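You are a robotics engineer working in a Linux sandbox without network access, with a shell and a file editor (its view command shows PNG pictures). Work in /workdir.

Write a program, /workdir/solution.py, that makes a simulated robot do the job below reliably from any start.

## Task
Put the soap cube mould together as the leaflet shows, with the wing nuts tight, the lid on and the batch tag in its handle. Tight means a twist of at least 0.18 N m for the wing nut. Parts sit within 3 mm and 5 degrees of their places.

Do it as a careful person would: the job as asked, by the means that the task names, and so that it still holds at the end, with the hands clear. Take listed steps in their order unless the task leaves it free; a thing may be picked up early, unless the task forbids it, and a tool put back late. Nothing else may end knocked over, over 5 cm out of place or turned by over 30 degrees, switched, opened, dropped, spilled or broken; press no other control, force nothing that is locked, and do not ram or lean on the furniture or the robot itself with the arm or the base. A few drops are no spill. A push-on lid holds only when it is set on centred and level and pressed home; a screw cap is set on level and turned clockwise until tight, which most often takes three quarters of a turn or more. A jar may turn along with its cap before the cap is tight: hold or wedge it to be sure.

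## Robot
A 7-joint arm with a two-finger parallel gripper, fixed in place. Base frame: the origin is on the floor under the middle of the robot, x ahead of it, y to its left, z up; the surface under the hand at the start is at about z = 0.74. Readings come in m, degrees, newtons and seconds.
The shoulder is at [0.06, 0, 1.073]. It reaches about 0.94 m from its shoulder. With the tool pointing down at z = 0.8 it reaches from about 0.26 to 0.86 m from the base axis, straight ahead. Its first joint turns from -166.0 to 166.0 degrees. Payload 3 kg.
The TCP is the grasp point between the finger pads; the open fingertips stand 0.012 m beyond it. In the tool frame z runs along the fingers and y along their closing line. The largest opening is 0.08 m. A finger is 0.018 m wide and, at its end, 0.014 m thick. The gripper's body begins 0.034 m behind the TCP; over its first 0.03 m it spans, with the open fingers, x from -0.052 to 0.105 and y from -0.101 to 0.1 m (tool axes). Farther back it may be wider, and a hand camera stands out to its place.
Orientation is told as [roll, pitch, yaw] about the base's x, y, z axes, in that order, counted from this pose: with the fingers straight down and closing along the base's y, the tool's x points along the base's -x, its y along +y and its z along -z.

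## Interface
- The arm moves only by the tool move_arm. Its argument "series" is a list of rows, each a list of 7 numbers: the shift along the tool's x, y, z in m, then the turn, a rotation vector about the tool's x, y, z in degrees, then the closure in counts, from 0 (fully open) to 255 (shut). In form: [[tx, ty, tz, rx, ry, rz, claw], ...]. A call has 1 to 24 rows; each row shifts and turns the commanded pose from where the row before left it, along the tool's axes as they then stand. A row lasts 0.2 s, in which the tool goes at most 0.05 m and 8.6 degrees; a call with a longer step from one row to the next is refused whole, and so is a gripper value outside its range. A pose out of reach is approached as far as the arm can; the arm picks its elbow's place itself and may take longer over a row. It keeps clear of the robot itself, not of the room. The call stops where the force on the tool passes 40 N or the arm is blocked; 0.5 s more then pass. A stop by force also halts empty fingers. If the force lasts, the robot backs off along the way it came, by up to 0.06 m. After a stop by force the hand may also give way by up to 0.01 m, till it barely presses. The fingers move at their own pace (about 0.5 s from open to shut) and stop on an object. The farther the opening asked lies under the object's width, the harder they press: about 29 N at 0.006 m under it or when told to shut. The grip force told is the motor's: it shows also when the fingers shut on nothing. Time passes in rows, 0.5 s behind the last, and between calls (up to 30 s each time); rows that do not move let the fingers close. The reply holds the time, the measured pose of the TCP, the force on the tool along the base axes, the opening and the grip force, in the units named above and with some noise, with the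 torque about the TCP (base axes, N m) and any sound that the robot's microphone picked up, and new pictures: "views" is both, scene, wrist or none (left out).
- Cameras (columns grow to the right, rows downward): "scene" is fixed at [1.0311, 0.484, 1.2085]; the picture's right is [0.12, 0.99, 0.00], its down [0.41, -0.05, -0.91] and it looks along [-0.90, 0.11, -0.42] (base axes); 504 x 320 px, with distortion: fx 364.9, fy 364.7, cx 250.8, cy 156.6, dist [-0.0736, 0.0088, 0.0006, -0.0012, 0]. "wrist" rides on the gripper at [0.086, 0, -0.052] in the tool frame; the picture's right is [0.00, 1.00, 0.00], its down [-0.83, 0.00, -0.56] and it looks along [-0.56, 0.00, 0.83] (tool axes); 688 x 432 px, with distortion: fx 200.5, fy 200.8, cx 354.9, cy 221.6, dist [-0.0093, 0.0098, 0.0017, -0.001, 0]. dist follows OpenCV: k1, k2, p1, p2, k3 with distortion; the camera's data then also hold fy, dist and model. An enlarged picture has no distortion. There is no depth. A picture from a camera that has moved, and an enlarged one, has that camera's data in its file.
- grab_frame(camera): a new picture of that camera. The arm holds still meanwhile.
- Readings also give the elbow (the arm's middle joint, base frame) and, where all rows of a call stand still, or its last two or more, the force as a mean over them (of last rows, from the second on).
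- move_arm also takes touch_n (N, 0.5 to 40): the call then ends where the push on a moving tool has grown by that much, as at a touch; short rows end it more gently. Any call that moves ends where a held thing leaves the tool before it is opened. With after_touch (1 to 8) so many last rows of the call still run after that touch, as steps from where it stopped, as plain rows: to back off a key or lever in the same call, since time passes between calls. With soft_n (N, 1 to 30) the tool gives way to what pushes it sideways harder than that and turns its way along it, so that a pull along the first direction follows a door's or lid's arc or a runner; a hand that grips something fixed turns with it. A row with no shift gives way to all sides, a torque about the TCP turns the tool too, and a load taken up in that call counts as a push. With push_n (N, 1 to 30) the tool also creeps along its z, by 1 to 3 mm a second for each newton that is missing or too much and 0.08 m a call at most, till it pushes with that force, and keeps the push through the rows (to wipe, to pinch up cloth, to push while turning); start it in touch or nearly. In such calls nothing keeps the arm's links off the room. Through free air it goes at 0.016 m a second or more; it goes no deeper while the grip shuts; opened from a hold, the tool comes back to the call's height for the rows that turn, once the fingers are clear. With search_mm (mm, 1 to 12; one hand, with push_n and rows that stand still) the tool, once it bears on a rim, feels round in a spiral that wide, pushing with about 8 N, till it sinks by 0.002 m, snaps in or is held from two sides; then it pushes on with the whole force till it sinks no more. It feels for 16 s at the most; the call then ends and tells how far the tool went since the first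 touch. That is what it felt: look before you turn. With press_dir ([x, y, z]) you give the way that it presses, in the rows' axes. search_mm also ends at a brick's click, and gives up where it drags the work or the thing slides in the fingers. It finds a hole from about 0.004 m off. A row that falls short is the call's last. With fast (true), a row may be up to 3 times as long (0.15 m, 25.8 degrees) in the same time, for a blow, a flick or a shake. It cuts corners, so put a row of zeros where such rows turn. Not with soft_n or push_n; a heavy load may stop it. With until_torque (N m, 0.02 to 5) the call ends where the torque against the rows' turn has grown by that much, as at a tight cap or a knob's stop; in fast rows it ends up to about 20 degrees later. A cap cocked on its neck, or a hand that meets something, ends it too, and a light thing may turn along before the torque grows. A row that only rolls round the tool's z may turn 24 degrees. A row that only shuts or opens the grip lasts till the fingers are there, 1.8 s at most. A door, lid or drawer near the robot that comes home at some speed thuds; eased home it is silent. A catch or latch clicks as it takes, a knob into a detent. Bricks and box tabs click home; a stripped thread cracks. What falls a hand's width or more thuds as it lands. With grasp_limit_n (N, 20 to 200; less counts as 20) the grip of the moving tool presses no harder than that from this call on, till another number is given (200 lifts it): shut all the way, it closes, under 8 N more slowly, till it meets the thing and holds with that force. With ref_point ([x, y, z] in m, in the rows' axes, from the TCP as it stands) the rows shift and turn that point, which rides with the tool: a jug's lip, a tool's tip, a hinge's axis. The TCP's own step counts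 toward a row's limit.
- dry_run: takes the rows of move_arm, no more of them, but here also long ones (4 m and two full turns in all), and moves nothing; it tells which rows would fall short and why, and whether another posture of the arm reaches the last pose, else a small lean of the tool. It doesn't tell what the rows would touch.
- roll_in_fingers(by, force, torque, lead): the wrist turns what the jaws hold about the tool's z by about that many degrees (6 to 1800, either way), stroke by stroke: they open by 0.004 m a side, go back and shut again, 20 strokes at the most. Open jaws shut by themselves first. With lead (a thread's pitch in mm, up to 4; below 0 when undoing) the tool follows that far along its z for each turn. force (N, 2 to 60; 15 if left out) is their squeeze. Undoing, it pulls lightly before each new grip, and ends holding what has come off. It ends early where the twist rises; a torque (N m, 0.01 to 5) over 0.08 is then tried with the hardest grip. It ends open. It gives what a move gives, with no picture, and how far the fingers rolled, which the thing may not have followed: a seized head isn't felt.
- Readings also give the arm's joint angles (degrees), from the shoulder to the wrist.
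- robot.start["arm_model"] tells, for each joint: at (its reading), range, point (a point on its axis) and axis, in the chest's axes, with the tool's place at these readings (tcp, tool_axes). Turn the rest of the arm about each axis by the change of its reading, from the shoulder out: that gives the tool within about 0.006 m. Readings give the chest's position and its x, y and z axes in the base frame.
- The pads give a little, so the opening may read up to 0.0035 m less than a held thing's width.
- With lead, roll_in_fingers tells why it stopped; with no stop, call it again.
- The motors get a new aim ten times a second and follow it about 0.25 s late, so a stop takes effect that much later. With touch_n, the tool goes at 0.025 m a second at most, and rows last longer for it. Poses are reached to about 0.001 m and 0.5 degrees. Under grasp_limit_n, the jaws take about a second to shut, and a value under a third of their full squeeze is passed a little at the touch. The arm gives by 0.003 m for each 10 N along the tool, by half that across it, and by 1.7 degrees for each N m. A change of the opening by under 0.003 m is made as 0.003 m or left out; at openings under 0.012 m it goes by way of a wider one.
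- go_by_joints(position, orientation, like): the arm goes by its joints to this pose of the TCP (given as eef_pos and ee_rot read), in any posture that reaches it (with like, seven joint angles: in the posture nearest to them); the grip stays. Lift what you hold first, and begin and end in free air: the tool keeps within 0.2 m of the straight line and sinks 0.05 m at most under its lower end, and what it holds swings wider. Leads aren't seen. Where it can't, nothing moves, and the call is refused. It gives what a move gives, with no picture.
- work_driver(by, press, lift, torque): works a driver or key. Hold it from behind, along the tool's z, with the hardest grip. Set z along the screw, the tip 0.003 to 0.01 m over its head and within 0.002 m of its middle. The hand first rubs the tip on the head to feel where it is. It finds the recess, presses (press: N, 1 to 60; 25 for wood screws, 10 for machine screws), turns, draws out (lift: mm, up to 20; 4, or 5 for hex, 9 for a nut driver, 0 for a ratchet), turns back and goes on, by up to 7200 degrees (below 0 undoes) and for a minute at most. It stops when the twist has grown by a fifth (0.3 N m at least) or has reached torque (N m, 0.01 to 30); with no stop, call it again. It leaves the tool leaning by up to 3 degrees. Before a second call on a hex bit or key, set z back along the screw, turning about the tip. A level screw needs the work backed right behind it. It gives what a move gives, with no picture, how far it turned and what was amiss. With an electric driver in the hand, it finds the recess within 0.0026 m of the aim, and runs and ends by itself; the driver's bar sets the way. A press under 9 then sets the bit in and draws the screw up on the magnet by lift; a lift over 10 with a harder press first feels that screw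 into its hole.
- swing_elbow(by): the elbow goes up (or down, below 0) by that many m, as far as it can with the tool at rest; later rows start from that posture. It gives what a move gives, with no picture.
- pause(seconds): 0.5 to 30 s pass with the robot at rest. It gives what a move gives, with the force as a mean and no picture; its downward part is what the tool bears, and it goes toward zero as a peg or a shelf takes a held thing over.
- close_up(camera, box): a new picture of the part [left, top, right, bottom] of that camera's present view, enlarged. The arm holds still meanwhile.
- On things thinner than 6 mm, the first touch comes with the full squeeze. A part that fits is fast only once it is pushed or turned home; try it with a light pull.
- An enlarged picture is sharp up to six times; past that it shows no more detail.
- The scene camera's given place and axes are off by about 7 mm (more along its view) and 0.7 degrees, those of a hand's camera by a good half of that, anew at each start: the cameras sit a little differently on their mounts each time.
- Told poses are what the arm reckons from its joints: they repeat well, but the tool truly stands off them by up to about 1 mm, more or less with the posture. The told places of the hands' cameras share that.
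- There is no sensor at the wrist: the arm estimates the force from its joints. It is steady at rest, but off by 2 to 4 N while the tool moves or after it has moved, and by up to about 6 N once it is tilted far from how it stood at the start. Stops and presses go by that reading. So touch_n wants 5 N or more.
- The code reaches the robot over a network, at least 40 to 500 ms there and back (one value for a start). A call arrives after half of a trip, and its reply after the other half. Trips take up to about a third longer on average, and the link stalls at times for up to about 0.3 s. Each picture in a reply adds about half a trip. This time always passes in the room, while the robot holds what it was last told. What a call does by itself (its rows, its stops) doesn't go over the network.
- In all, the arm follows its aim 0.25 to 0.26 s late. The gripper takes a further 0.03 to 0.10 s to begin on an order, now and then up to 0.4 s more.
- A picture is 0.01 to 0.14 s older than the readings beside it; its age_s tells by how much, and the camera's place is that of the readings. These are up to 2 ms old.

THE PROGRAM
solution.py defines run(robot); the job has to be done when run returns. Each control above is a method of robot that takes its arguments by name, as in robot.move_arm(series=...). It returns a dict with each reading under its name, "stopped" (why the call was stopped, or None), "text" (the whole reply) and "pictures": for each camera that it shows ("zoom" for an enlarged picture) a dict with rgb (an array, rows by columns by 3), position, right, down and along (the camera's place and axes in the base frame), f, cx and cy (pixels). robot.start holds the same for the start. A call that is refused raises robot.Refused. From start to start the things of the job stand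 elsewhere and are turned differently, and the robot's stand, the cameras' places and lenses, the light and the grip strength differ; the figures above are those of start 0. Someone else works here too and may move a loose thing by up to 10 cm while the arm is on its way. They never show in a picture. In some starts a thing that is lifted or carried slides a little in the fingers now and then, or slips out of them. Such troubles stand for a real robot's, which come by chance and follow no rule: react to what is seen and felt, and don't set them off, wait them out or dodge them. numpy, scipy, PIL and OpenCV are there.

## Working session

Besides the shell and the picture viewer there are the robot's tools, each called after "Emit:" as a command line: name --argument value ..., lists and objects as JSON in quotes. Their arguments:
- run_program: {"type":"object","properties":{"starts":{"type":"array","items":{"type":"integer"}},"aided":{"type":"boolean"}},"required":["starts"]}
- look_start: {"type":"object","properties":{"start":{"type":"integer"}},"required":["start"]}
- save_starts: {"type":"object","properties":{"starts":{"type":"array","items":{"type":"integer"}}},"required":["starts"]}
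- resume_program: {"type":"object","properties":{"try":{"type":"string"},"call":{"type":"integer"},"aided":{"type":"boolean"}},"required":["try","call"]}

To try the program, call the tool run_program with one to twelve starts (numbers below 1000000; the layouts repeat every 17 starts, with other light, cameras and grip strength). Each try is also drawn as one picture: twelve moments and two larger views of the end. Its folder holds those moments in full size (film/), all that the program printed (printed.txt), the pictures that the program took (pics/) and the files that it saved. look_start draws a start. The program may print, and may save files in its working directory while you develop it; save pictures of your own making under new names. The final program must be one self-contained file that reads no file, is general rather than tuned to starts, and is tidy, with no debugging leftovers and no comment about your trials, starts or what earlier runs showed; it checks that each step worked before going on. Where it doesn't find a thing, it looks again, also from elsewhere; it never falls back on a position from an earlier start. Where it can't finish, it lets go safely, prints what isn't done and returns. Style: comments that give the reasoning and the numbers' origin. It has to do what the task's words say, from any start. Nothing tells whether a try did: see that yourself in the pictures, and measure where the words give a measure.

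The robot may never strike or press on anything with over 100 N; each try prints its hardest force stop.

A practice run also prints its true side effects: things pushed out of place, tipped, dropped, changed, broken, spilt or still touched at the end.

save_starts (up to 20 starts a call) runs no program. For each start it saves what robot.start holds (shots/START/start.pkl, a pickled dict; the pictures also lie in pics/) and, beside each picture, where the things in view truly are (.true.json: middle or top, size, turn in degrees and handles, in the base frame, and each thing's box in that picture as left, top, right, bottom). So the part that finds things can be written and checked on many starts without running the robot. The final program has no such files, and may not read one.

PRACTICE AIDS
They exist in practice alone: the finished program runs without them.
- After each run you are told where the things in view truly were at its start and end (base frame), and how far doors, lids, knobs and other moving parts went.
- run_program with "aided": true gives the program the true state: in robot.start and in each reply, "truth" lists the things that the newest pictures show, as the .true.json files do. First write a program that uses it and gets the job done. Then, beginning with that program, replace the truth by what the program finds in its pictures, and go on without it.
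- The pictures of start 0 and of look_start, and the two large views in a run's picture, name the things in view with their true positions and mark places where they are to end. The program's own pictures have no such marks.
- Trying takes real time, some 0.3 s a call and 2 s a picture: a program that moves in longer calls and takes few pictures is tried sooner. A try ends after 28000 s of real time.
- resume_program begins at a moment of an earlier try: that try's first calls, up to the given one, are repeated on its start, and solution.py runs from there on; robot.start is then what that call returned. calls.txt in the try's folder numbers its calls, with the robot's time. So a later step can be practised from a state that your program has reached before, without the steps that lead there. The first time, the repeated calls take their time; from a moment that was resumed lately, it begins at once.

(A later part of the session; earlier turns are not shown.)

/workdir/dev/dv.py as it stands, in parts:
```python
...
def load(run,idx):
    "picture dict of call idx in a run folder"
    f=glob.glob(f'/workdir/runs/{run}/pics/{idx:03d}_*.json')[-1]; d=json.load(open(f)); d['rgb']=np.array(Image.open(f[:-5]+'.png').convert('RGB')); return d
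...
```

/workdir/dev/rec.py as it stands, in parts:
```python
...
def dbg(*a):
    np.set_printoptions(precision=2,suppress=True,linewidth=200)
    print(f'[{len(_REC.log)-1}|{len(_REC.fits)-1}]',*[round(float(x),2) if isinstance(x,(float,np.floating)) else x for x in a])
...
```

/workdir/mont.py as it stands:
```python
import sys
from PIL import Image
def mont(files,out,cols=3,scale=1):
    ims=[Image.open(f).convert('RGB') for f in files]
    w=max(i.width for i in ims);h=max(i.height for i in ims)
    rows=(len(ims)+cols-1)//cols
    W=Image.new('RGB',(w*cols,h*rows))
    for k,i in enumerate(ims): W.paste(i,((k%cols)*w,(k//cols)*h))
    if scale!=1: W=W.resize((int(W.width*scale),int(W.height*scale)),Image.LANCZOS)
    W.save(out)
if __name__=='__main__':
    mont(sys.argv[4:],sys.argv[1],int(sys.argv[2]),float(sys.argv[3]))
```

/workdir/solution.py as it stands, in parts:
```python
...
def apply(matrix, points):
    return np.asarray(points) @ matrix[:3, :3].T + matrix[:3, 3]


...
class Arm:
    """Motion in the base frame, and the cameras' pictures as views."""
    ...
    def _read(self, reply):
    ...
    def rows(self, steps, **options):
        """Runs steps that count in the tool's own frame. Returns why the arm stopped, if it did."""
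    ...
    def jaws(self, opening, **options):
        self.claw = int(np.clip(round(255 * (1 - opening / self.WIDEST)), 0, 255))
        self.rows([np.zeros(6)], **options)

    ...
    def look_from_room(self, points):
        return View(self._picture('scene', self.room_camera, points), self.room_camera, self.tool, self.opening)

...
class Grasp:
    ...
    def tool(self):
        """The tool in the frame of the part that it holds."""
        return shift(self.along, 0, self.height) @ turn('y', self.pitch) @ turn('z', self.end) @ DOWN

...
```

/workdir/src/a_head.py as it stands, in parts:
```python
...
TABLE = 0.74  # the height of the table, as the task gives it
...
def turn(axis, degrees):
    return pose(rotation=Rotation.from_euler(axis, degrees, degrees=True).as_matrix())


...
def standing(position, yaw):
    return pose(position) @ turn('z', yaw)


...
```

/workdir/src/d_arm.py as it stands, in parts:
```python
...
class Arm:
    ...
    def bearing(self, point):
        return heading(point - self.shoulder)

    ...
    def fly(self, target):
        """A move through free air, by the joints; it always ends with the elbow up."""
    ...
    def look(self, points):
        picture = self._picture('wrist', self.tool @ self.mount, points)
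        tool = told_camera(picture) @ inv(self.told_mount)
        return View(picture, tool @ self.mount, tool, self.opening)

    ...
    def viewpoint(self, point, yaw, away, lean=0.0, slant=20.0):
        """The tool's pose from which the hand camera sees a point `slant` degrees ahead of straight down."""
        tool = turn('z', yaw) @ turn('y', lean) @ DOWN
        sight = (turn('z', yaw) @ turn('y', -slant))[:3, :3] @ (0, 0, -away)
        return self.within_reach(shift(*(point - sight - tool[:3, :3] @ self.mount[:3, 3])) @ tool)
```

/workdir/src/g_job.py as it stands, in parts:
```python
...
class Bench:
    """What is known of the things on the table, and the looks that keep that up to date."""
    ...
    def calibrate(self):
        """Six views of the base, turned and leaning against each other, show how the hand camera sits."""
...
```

View /workdir/m1.png

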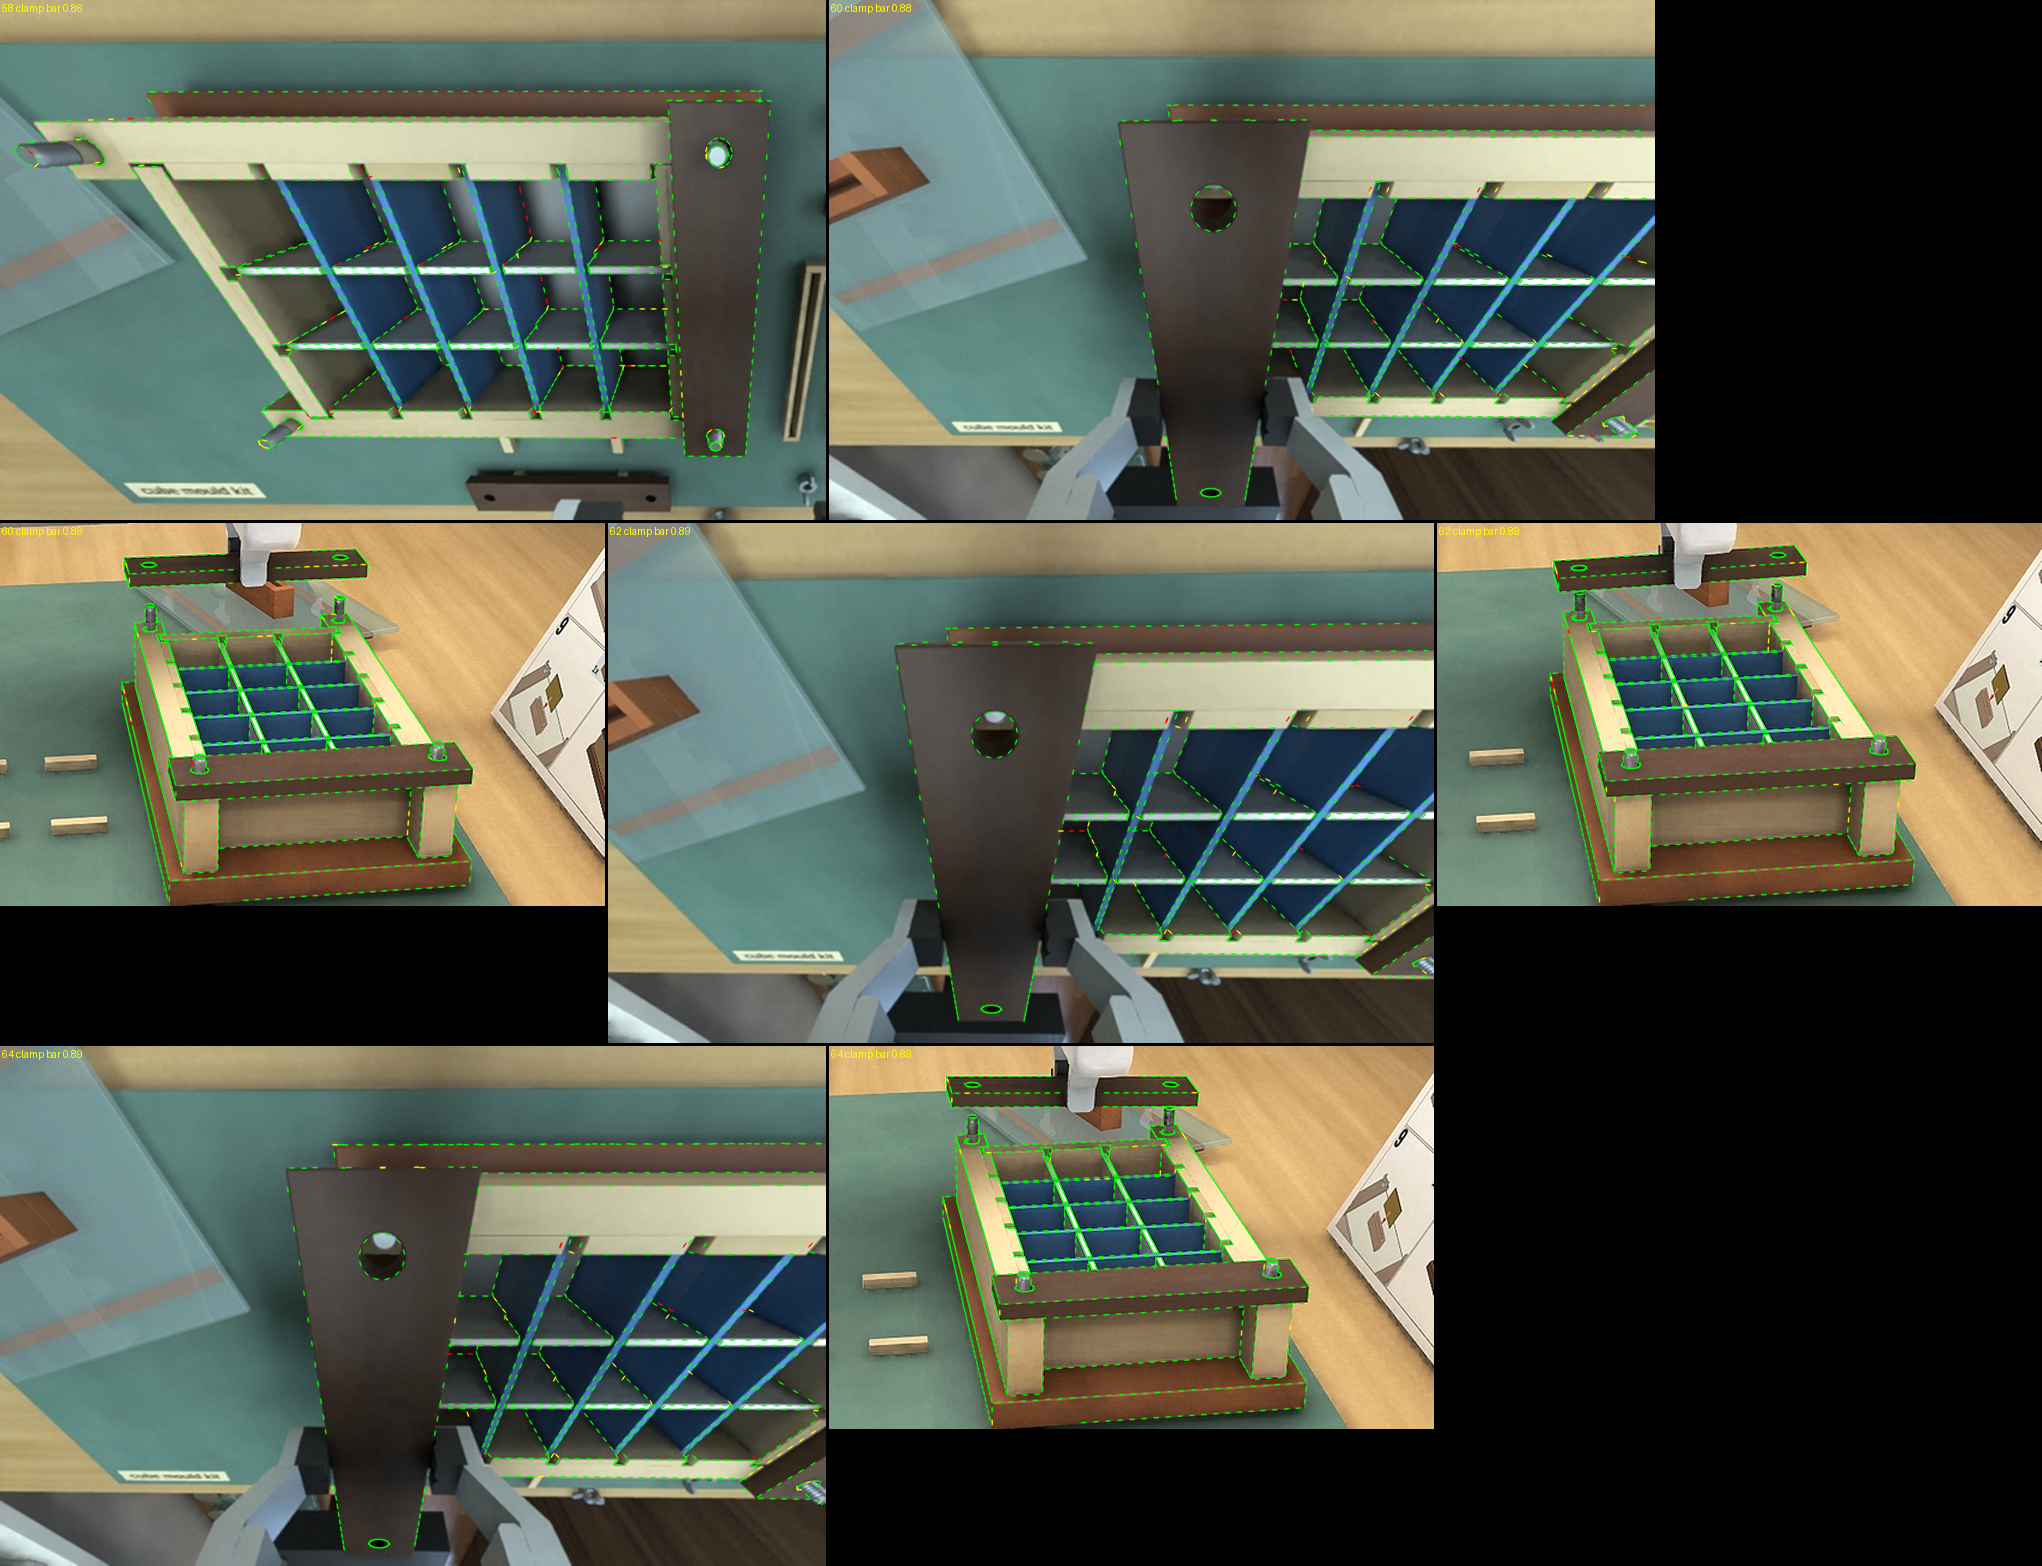

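```bash
cd /workdir; python3 - <<'E'
import pickle,numpy as np
L=pickle.load(open('runs/011_start0/rec.pkl','rb'))
for i in (73,262,282,283,284,290,297):
    n,k,r=L[i]; print(i,n,{a:(np.round(b,4).tolist() if a=='series' else b) for a,b in k.items()}); print(r['text'][:700]); print()
E
```

```text
73 move_arm {'series': [[-0.0, -0.0001, 0.005, -0.0, -0.0, 0.0, 255.0], [-0.0, -0.0001, 0.005, -0.0, -0.0, 0.0, 255.0], [-0.0, -0.0001, 0.005, -0.0, -0.0, 0.0, 255.0], [-0.0, -0.0001, 0.005, -0.0, -0.0, 0.0, 255.0], [-0.0, -0.0001, 0.005, -0.0, -0.0, 0.0, 255.0], [-0.0, -0.0001, 0.005, -0.0, -0.0, 0.0, 255.0], [-0.0, -0.0001, 0.005, -0.0, -0.0, 0.0, 255.0], [-0.0, -0.0001, 0.005, -0.0, -0.0, 0.0, 255.0], [-0.0, -0.0001, 0.005, -0.0, -0.0, 0.0, 255.0], [-0.0, -0.0001, 0.005, -0.0, -0.0, 0.0, 255.0], [-0.0, -0.0001, 0.005, -0.0, -0.0, 0.0, 255.0], [-0.0, -0.0001, 0.005, -0.0, -0.0, 0.0, 255.0], [-0.0, -0.0001, 0.005, -0.0, -0.0, 0.0, 255.0], [-0.0, -0.0001, 0.005, -0.0, -0.0, 0.0, 255.0], [-0.0, -0.0001, 0.005, -0.0, -0.0, 0.0, 255.0]], 'touch_n': 10}
t: 97.5
eef_pos: [0.1656, 0.5999, 0.8149]
ee_rot: [1.0, 0.2, 179.9]
wrist_force: [0.7, -1.3, 1.5]
wrist_torque: [0.19, -0.01, 0.2]
gripper_width: 0.0197
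gripper_force: 28.9
joint angles: [77.9, 32.7, 2.2, 113.0, -2.7, 35.2, -98.0]
elbow: [0.1071, 0.2351, 1.294]
joints allow a turn about the tool's z of: [250.0, -140.0]
chest position: [-0.0001, 0.0, 1.0729]
chest axes: [[1.0, 0.0, 0.0], [0.0, 1.0, 0.0], [0.0, 0.0, 1.0]]
stopped in row 15: the force on the tool changed by as much as was asked; the commanded pose now lies on the row's line, as far along as the tool got

262 move_arm {'series': [[0.0, 0.0, 0.0049, -0.0, 0.0, -0.0, 255.0], [0.0, 0.0, 0.0049, -0.0, 0.0, -0.0, 255.0], [0.0, 0.0, 0.0049, -0.0, 0.0, -0.0, 255.0], [0.0, 0.0, 0.0049, -0.0, 0.0, -0.0, 255.0], [0.0, 0.0, 0.0049, -0.0, 0.0, -0.0, 255.0]], 'touch_n': 10}
t: 365.5
eef_pos: [0.2905, 0.6712, 0.8339]
ee_rot: [-0.2, -0.2, -89.9]
wrist_force: [-0.8, -3.8, 4.0]
wrist_torque: [0.3, -0.16, 0.25]
gripper_width: 0.0354
gripper_force: 29.0
joint angles: [67.5, 45.3, 4.3, 86.9, -4.0, 48.3, -196.9]
elbow: [0.162, 0.2632, 1.2369]
joints allow a turn about the tool's z of: [340.0, -30.0]
chest position: [-0.0002, -0.0001, 1.0729]
chest axes: [[1.0, 0.0, 0.0001], [0.0, 1.0, 0.0001], [-0.0001, -0.0001, 1.0]]

282 move_arm {'series': [[0.0002, -0.0005, -0.0024, -0.2501, -0.2714, 1.1101, 255.0], [0.0, 0.0, 0.002, 0.0, 0.0, -1.2, 255.0], [0.0, 0.0, 0.0, 0.0, 0.0, 0.0, 255.0]]}
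t: 400.3
eef_pos: [0.0407, 0.6706, 0.8543]
ee_rot: [0.0, 0.2, -89.9]
wrist_force: [0.6, 1.0, -0.4]
wrist_torque: [-0.09, 0.06, 0.13]
gripper_width: 0.0354
gripper_force: 28.1
joint angles: [87.0, 36.7, 5.2, 98.9, -4.4, 44.3, -175.8]
elbow: [0.066, 0.255, 1.2771]
joints allow a turn about the tool's z of: [250.0, -60.0]
chest position: [-0.0001, 0.0, 1.0729]
chest axes: [[1.0, 0.0, 0.0], [0.0, 1.0, 0.0], [0.0, 0.0, 1.0]]

283 move_arm {'series': [[-0.0, 0.0, 0.0049, 0.0, 0.0, 0.0, 255.0], [-0.0, 0.0, 0.0049, 0.0, 0.0, 0.0, 255.0], [-0.0, 0.0, 0.0049, 0.0, 0.0, 0.0, 255.0], [-0.0, 0.0, 0.0049, 0.0, 0.0, 0.0, 255.0], [-0.0, 0.0, 0.0049, 0.0, 0.0, 0.0, 255.0]], 'touch_n': 10}
t: 402.1
eef_pos: [0.0404, 0.671, 0.8366]
ee_rot: [0.1, 0.6, -89.8]
wrist_force: [-2.2, -0.4, -0.7]
wrist_torque: [0.04, -0.19, 0.11]
gripper_width: 0.0354
gripper_force: 29.1
joint angles: [86.8, 38.5, 5.4, 99.1, -5.2, 42.0, -175.3]
elbow: [0.0671, 0.2611, 1.269]
joints allow a turn about the tool's z of: [260.0, -60.0]
chest position: [-0.0001, 0.0, 1.0729]
chest axes: [[1.0, 0.0, 0.0], [0.0, 1.0, 0.0], [0.0, 0.0, 1.0]]
stopped in row 5: the force on the tool changed by as much as was asked; the commanded pose now lies on the row's line, as far along as the tool got

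284 move_arm {'series': [[-0.0001, 0.0001, -0.0083, 0.1167, -0.1243, 0.1029, 255.0], [-0.0001, 0.0, -0.0083, 0.1167, -0.1243, 0.1029, 255.0], [-0.0001, 0.0, -0.0083, 0.1167, -0.1243, 0.1029, 255.0], [0.0, 0.0, 0.0, 0.0, 0.0, 0.0, 255.0]]}
t: 403.5
eef_pos: [0.0407, 0.6702, 0.8612]
ee_rot: [-0.5, -0.1, -90.4]
wrist_force: [0.6, 0.2, -1.2]
wrist_torque: [0.03, 0.1, 0.11]
gripper_width: 0.0354
gripper_force: 28.7
joint angles: [85.9, 36.2, 6.4, 98.8, -4.6, 45.4, -175.4]
elbow: [0.0691, 0.253, 1.2801]
joints allow a turn about the tool's z of: [260.0, -60.0]
chest position: [-0.0001, 0.0, 1.0729]
chest axes: [[1.0, 0.0, 0.0], [0.0, 1.0, 0.0], [0.0, 0.0, 1.0]]

290 move_arm {'series': [[0.0001, 0.0, 0.0049, 0.0, 0.0, 0.0, 255.0], [0.0001, 0.0, 0.0049, 0.0, 0.0, 0.0, 255.0], [0.0001, 0.0, 0.0049, 0.0, 0.0, 0.0, 255.0], [0.0001, 0.0, 0.0049, 0.0, 0.0, 0.0, 255.0], [0.0001, 0.0, 0.0049, 0.0, 0.0, 0.0, 255.0]], 'touch_n': 10}
t: 409.9
eef_pos: [0.0406, 0.6709, 0.8361]
ee_rot: [-0.4, -1.7, -90.3]
wrist_force: [1.0, -0.5, -0.1]
wrist_torque: [0.03, 0.08, 0.12]
gripper_width: 0.0354
gripper_force: 29.5
joint angles: [85.5, 39.5, 6.9, 96.8, -5.6, 45.7, -174.8]
elbow: [0.071, 0.264, 1.265]
joints allow a turn about the tool's z of: [280.0, -60.0]
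chest position: [-0.0001, 0.0, 1.0729]
chest axes: [[1.0, 0.0, 0.0], [0.0, 1.0, 0.0], [0.0, 0.0, 1.0]]
stopped in row 5: the force on the tool changed by as much as was asked; the commanded pose now lies on the row's line, as far along as the tool got

297 move_arm {'series': [[-0.0, 0.0001, 0.0049, -0.0, -0.0, -0.0, 255.0], [-0.0, 0.0001, 0.0049, -0.0, -0.0, -0.0, 255.0], [-0.0, 0.0001, 0.0049, -0.0, -0.0, -0.0, 255.0], [-0.0, 0.0001, 0.0049, -0.0, -0.0, -0.0, 255.0], [-0.0, 0.0001, 0.0049, -0.0, -0.0, -0.0, 255.0]], 'touch_n': 10}
t: 417.5
eef_pos: [0.0402, 0.671, 0.8387]
ee_rot: [-0.9, 0.5, -90.1]
wrist_force: [0.1, -0.8, 0.9]
wrist_torque: [0.21, 0.06, -0.02]
gripper_width: 0.0354
gripper_force: 28.9
joint angles: [84.0, 38.5, 8.4, 99.0, -6.4, 42.5, -174.6]
elbow: [0.075, 0.2599, 1.2698]
joints allow a turn about the tool's z of: [280.0, -60.0]
chest position: [-0.0001, 0.0, 1.0729]
chest axes: [[1.0, 0.0, 0.0], [0.0, 1.0, 0.0], [0.0, 0.0, 1.0]]
stopped in row 5: the force on the tool changed by as much as was asked; the commanded pose now lies on the row's line, as far along as the tool got
```

```bash
cd /workdir; cat > dev/build.py <<'E'
"""build.py [extra.py] [--embed name=file.pkl] : dev build (with recorder); build.py --final : clean build"""
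import sys,glob,re,base64,zlib,pickle
src=''.join(open(f).read() for f in sorted(glob.glob('/workdir/src/*.py')))
if '--final' in sys.argv:
    out=[l for l in src.split('\n') if not l.strip().startswith('dbg(')]
    src='\n'.join(out).rstrip('\n')+'\n'
else:
    src+='\nimport base64 as _b64, zlib as _zl\nEMB={}\n'
    for f in sys.argv[1:]:
        if '=' in f:
            n,p=f.split('=')
            if ':' in p: p,k=p.split(':'); raw=pickle.load(open(p,'rb'))[int(k)]
            else: raw=open(p,'rb').read()
            src+=f"EMB[{n!r}]=_zl.decompress(_b64.b64decode({base64.b64encode(zlib.compress(raw)).decode()!r}))\n"
        else: src+='\n'+open(f).read()
    src+=open('/workdir/dev/rec.py').read()
compile(src,'solution.py','exec'); open('/workdir/solution.py','w').write(src)
E
python3 - <<'E'
import pickle
L=pickle.load(open('/workdir/runs/011_start0/rec.pkl','rb'))
pickle.dump(L[0][2],open('/workdir/dev/s011.pkl','wb'))
print(L[0][2].keys())
E
cat > dev/x_t.py <<'E'
def run(robot):
    st=_pk.loads(EMB['start']); now=robot.start; print(list(now.keys()))
    st['pictures']['wrist']['rgb']=np.zeros((432,688,3)); st['pictures']['scene']['rgb']=np.zeros((320,504,3))
    robot.start=st; arm=Arm(robot); arm._read(now); arm.aim=arm.tool; arm.claw=255
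    arm.mount,arm.room_camera,base,built,loose=_pk.loads(EMB['state'])
    pts=apply(base,np.array([[-.1247,y,z] for y in (-.09,.09) for z in (.04,.085)]))
    for k in range(12):
        arm.rows([np.array([0,0,.002,0,0,0]),np.zeros(6),np.zeros(6),np.zeros(6)])
        dbg(k,arm.tool[:3,3]*1e3,arm.reply['ee_rot'],arm.force,arm.torque)
        if k>=4: arm.look_from_room(pts)
        if arm.force[2]>15: break
    arm.jaws(.047); arm.look_from_room(pts)
E
python3 dev/build.py start=dev/s011.pkl state=runs/011_start0/state.pkl dev/x_t.py
```

```text
dict_keys(['stopped', 'text', 't', 'eef_pos', 'ee_rot', 'wrist_force', 'wrist_torque', 'gripper_width', 'gripper_force', 'joint angles', 'elbow', 'chest position', 'chest axes', 'truth', 'pictures', 'arm_model'])
```

Emit:
resume_program --try "011_start0" --call 282

```text
start 0: the program ran to its end; ended at 419 s after 22 calls; force stops 0; side effects: none; picture: runs/012_start0/film.png
truly, at the start (base frame, m): cube mould base middle [0.165, 0.67, 0.793], turned 0.0 degrees; long mould wall middle [-0.115, 0.565, 0.774], turned 0.0 degrees; short mould wall middle [0.52, 0.605, 0.774], turned -90.0 degrees; long divider middle [0.46, 0.75, 0.771], turned 0.0 degrees; clamp bar middle [0.165, 0.535, 0.762], turned 90.0 degrees; long mould wall middle [-0.115, 0.51, 0.774], turned 180.0 degrees; short mould wall middle [0.565, 0.605, 0.774], turned 90.0 degrees; long divider middle [0.46, 0.708, 0.771], turned 0.0 degrees; clamp bar middle [0.165, 0.473, 0.762], turned 90.0 degrees; short divider middle [0.35, 0.605, 0.771], turned 90.0 degrees; short divider middle [0.391, 0.605, 0.771], turned 90.0 degrees; short divider middle [0.432, 0.605, 0.771], turned 90.0 degrees; short divider middle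 [0.473, 0.605, 0.771], turned 90.0 degrees; mould lid middle [-0.167, 0.719, 0.767], turned 18.0 degrees; batch tag middle [0.535, 0.49, 0.774], turned 0.0 degrees; wing nut middle [0.452, 0.469, 0.758], turned 166.0 degrees
truly, at the end (base frame, m): cube mould base middle [0.165, 0.67, 0.793], turned 0.0 degrees; long mould wall middle [0.165, 0.74, 0.794], turned 0.0 degrees; short mould wall middle [0.271, 0.67, 0.794], turned -90.0 degrees; long divider middle [0.165, 0.649, 0.791], turned 0.0 degrees; clamp bar middle [0.29, 0.67, 0.824], turned 0.0 degrees; long mould wall middle [0.165, 0.6, 0.794], turned 180.0 degrees; short mould wall middle [0.059, 0.67, 0.794], turned 90.0 degrees; long divider middle [0.165, 0.69, 0.791], turned 0.0 degrees; clamp bar middle [0.04, 0.67, 0.827], turned 0.0 degrees; short divider middle [0.105, 0.669, 0.791], turned -90.0 degrees; short divider middle [0.146, 0.669, 0.791], turned -90.0 degrees; short divider middle [0.185, 0.67, 0.791], turned 90.0 degrees; short divider middle [0.226, 0.67, 0.791], turned 90.0 degrees; mould lid middle [-0.167, 0.719, 0.767], turned 18.0 degrees; batch tag middle [0.535, 0.49, 0.774], turned 0.0 degrees; wing nut middle [0.452, 0.469, 0.758], turned 166.0 degrees
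['stopped', 'text', 't', 'eef_pos', 'ee_rot', 'wrist_force', 'wrist_torque', 'gripper_width', 'gripper_force', 'joint angles', 'elbow', "joints allow a turn about the tool's z of", 'chest position', 'chest axes', 'pictures', 'arm_model']
[1|-1] 0 [ 40.6 670.7 852.7] [0.0, 0.2, -89.9] [ 1.5  0.5 -0.7] [0.   0.16 0.13]
[2|-1] 1 [ 40.6 670.7 850.7] [0.0, 0.2, -89.9] [ 0.5  1.  -1.5] [-0.07  0.07  0.14]
[3|-1] 2 [ 40.7 670.9 848.7] [0.0, 0.2, -89.9] [ 1.5  0.8 -0.5] [-0.03  0.21  0.15]
[4|-1] 3 [ 40.3 670.8 847.1] [0.0, 0.2, -89.9] [1.9 1.4 0.4] [-0.04  0.25  0.18]
[5|-1] 4 [ 40.5 670.7 844.6] [0.0, 0.2, -89.9] [ 2.9  0.7 -0.7] [0.03 0.35 0.13]
[7|-1] 5 [ 40.4 671.  842.6] [0.0, 0.2, -89.9] [1.5 0.3 0.9] [0.05 0.22 0.13]
[9|-1] 6 [ 40.4 670.8 840.4] [0.0, 0.2, -89.9] [ 1.1 -0.1 -1.3] [0.06 0.23 0.16]
[11|-1] 7 [ 40.5 671.1 839.4] [0.0, 0.3, -89.9] [0.1 0.  0.4] [0.19 0.08 0.14]
[13|-1] 8 [ 40.4 671.2 839.1] [0.0, 0.5, -89.9] [ 0.1 -0.6  3. ] [0.19 0.06 0.13]
[15|-1] 9 [ 40.3 670.8 836.4] [0.0, 0.5, -89.9] [ 0.5 -4.   2.7] [0.53 0.07 0.09]
[17|-1] 10 [ 40.3 670.9 836.4] [0.0, 0.5, -89.9] [ 0.7 -5.6  6.7] [0.43 0.13 0.09]
[19|-1] 11 [ 40.3 670.9 836.4] [0.0, 0.4, -89.9] [ 0.7 -7.6 11.2] [0.25 0.13 0.11]
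real s 42 cpu 1
```

```bash
cd /workdir; ls runs/012_start0/pics | head -30; python3 mont.py m1.png 3 1.3 $(ls runs/012_start0/pics/*zoom.png | sed -n '1p;4p;5p;6p;8p;9p')
```

```text
329_zoom.json
329_zoom.png
331_zoom.json
331_zoom.png
333_zoom.json
333_zoom.png
335_zoom.json
335_zoom.png
337_zoom.json
337_zoom.png
339_zoom.json
339_zoom.png
341_zoom.json
341_zoom.png
343_zoom.json
343_zoom.png
346_zoom.json
346_zoom.png
```

View /workdir/m1.png

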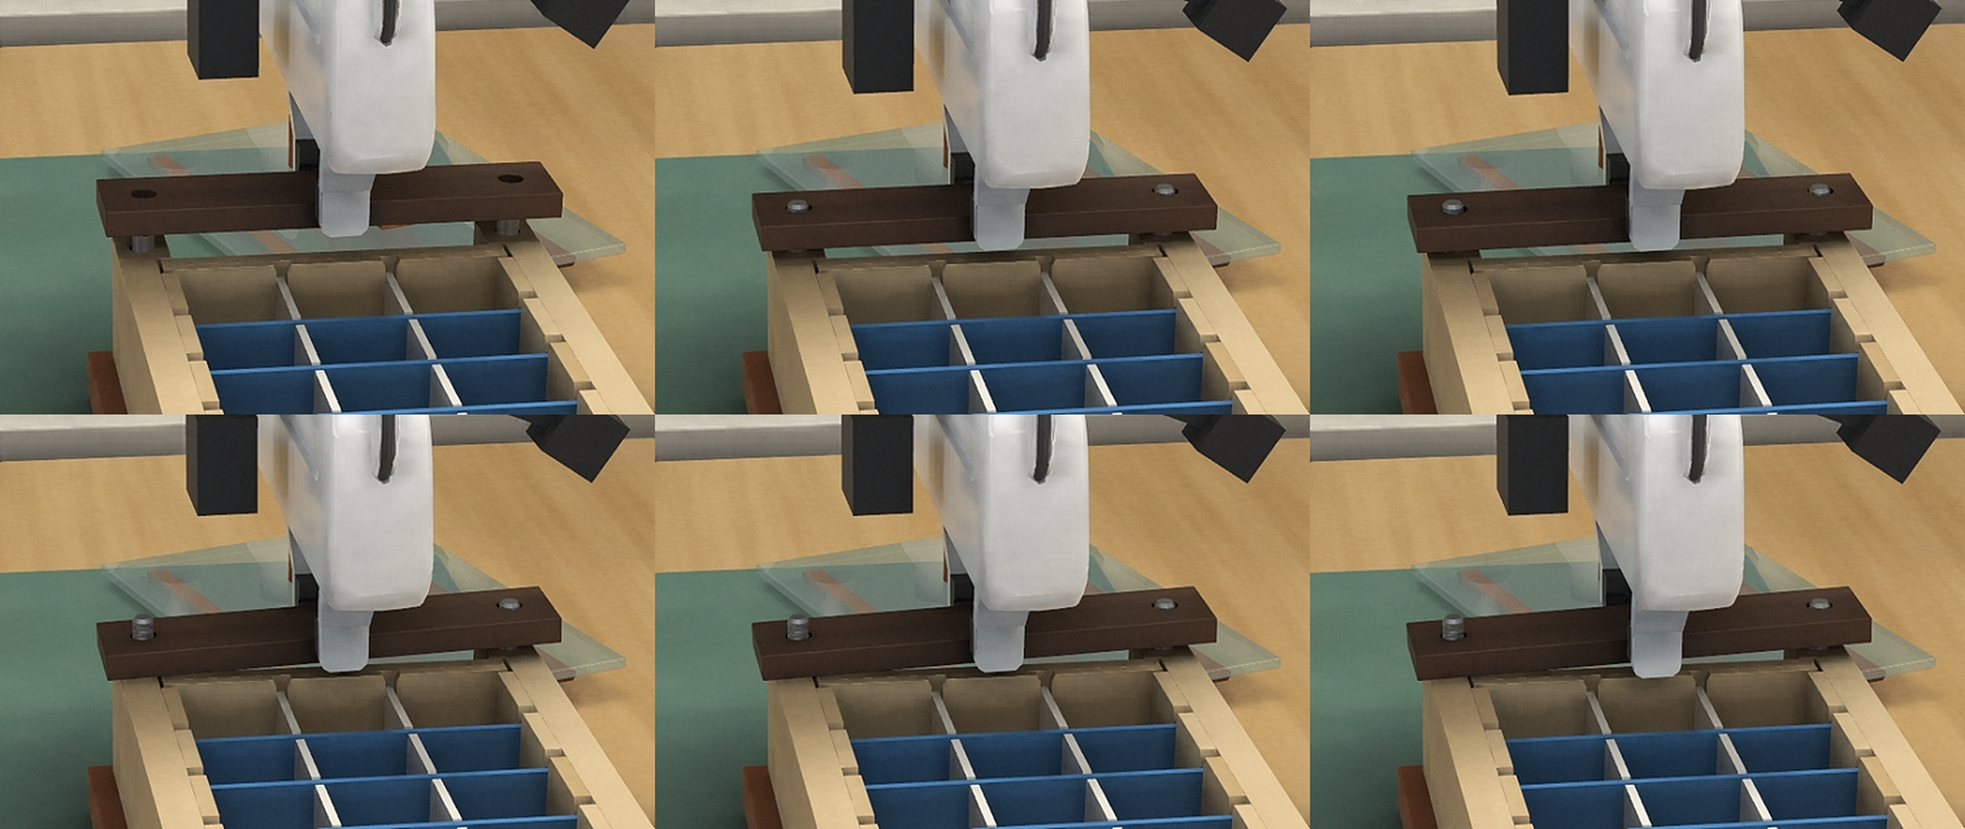

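```bash
cd /workdir; grep -n "wing nut" truth_list.txt | cut -c1-200; python3 mont.py m1.png 4 0.9 shots/{1,2,3,5,7,9,12,14}/pics/000_scene.png; python3 mont.py m2.png 3 0.9 shots/{1,2,7,9,12,14}/pics/000_wrist.png; cat dev/x_survey.py
```

```text
17:   wing nut [0.452, 0.469, 0.758] 166.0 0 [0.033, 0.017, 0.019] 
34:   wing nut [0.347, 0.442, 0.758] -175.0 0 [0.033, 0.017, 0.019] 
51:   wing nut [0.471, 0.488, 0.758] -170.0 0  
68:   wing nut [0.247, 0.5, 0.758] 89.0 0  
85:   wing nut [0.235, 0.385, 0.758] -34.0 0  
102:   wing nut [0.438, 0.376, 0.747] 168.0 95  
119:   wing nut [0.289, 0.57, 0.758] 23.0 0  
136:   wing nut [0.288, 0.494, 0.758] 55.0 0  
153:   wing nut [0.237, 0.586, 0.758] 98.0 0  
170:   wing nut [0.165, 0.527, 0.758] -106.0 0  
187:   wing nut [0.421, 0.476, 0.747] -7.0 95  
204:   wing nut [0.337, 0.44, 0.758] 90.0 0  
221:   wing nut [0.355, 0.405, 0.758] -128.0 0  
238:   wing nut [0.297, 0.479, 0.751] -116.0 16  
255:   wing nut [0.3, 0.545, 0.758] 90.0 0  
272:   wing nut [0.291, 0.407, 0.758] -127.0 0  
289:   wing nut [0.641, 0.42, 0.747] 5.0 122  
def run(robot):
    arm=Arm(robot)
    b=[t for t in robot.start['truth'] if t['name']=='cube mould base'][0]
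    M=standing((*b['centre'][:2],.769),b['yaw']); y0=b['yaw']
    def shot(p,yaw,away,lean,slant,half):
        T=arm.viewpoint(apply(M,p),y0+yaw,away,lean,slant)
        try: arm.fly(T)
        except Trouble as e: print('X',p,yaw,str(e)[:100]); return
        arm.rows([np.zeros(6)])
        arm.look(apply(M,np.array(p)+[(i*half[0],j*half[1],0) for i in(-1,1) for j in (-1,1)]))
    for yaw,lean,slant in ((90,0,20),(90,-18,40),(0,0,20),(0,20,0),(180,20,0),(180,0,20)):
        shot((0,0,0),yaw,.24,lean,slant,(.15,.1))
    for x in (-.32,0,.32):
        for yaw in ((180,90,0) if x else (0,90,180)):
            shot((x,-.08,0),yaw,.3,12,8,(.2,.2))
```

View /workdir/m1.png

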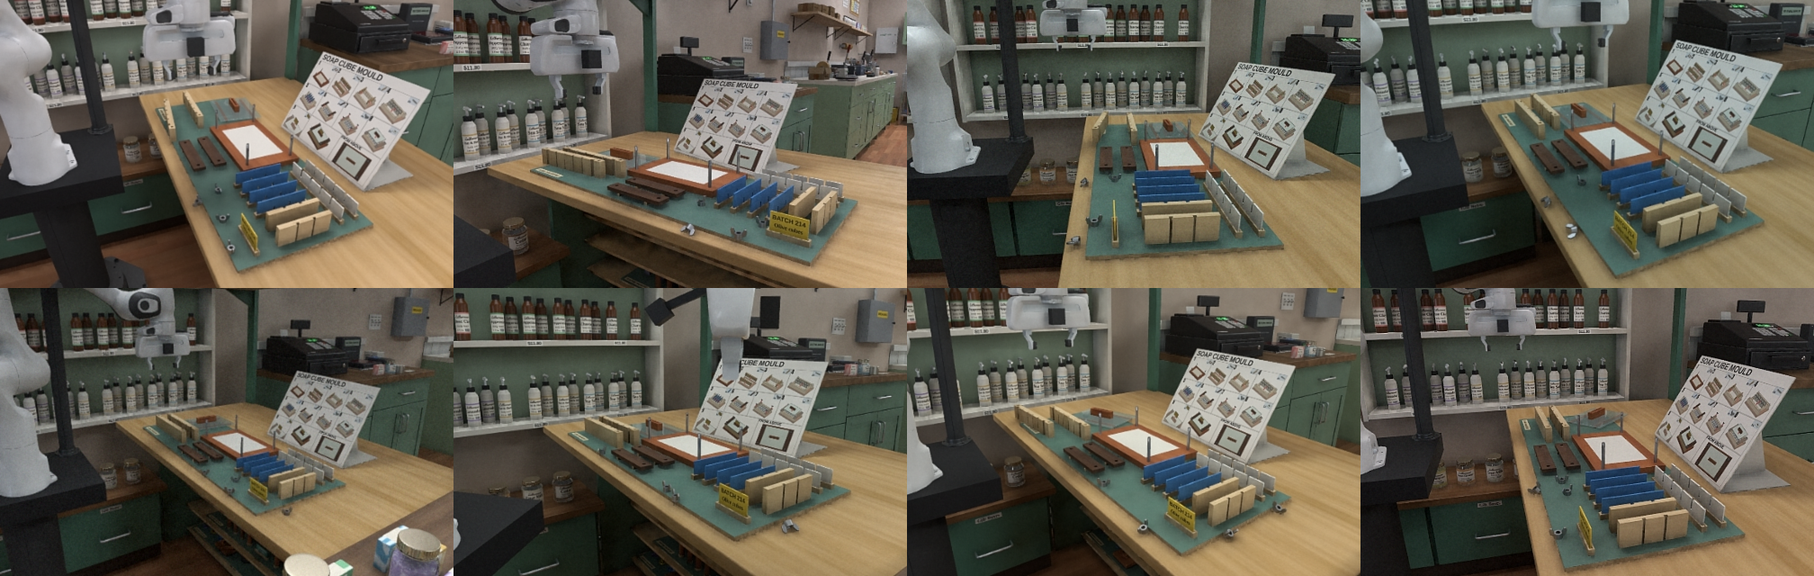

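View /workdir/m2.png

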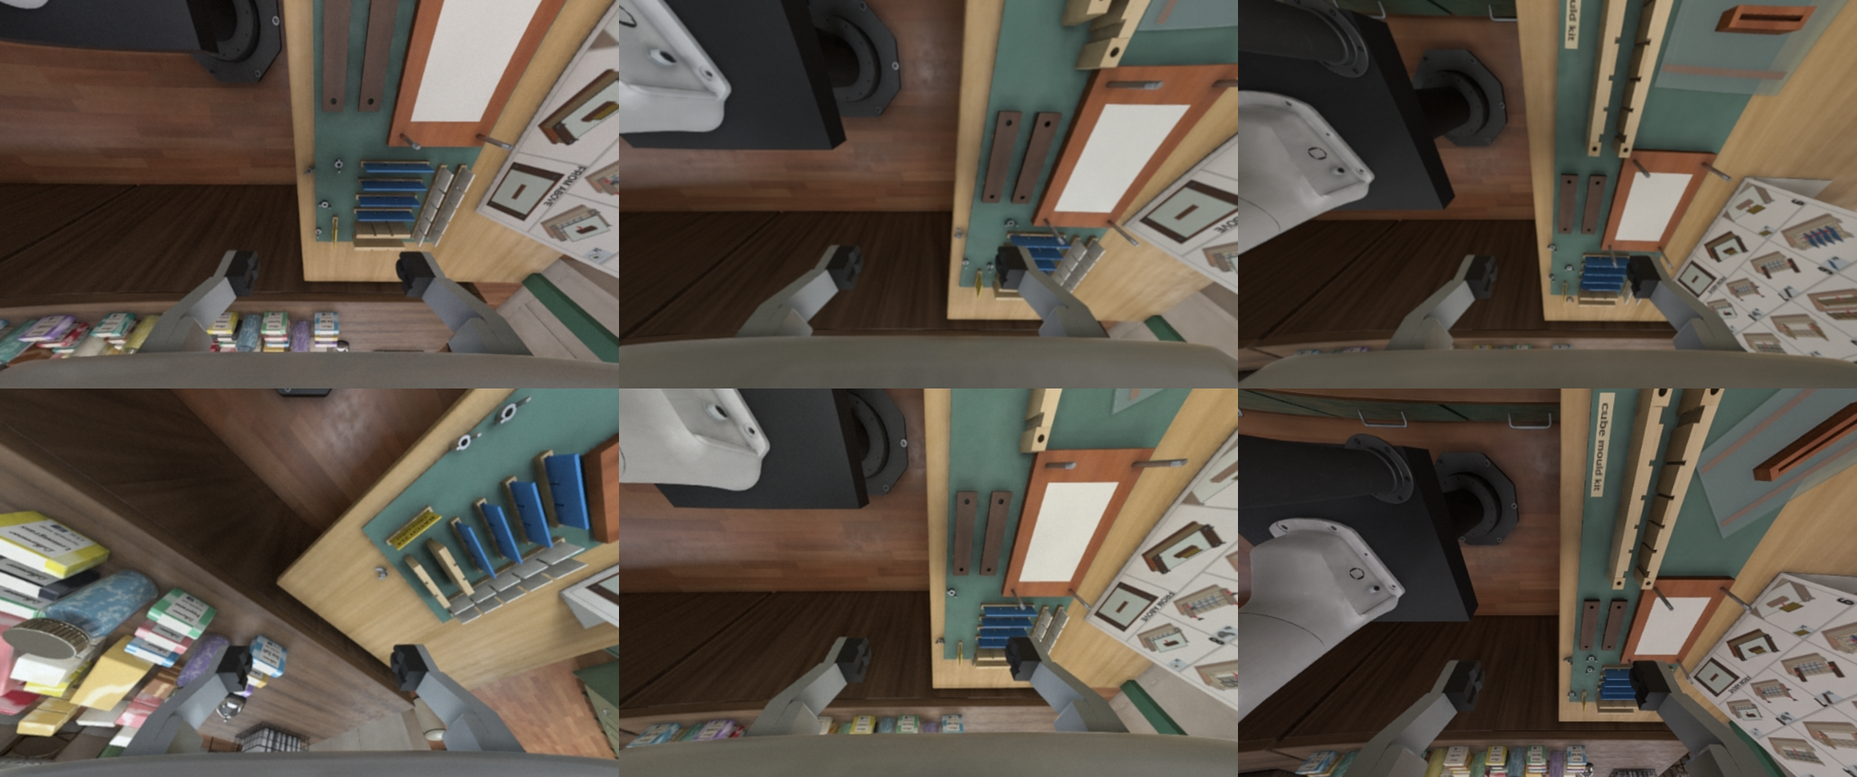

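```bash
cd /workdir
cat > dev/x_survey.py <<'E'
def run(robot):
    arm=Arm(robot)
    b=[t for t in robot.start['truth'] if t['name']=='cube mould base'][0]
    bear=arm.bearing(arm.tool[:3,3]); out=[]
    def shot(p,yaw,away,half,lean=20):
        T=arm.viewpoint(p,yaw,away,lean,0)
        arm.fly(T); arm.rows([np.zeros(6)])
        v=arm.look(apply(standing(p,yaw),[(i*half[0],j*half[1],0) for i in(-1,1) for j in (-1,1)]))
        out.append((v.ordinal,v.tool,v.camera,v._o)); return v
    for d in (-12,12):
        p=np.r_[(arm.shoulder+.65*turn('z',bear+d)[:3,0])[:2],TABLE]
        shot(p,bear+d,.45,(.3,.5))
    bench=Bench(arm); bench.base=standing((*b['centre'][:2],.769),b['yaw'])
    bench.calibrate()
    for x in (-.36,-.18,0,.18,.36):
        shot(apply(bench.base,(x,-.07,-.02)),b['yaw']+90,.36,(.25,.4))
    for x in (.45,.3,.15):
        shot(apply(bench.base,(x,-.19,-.02)),b['yaw']+90,.25,(.09,.14))
    _pk.dump(dict(views=out,mount=arm.mount,base=bench.base,room=arm.room_camera,truth=robot.start['truth']),open('survey.pkl','wb'))
E
python3 dev/build.py dev/x_survey.py
```

```text
(no output)
```

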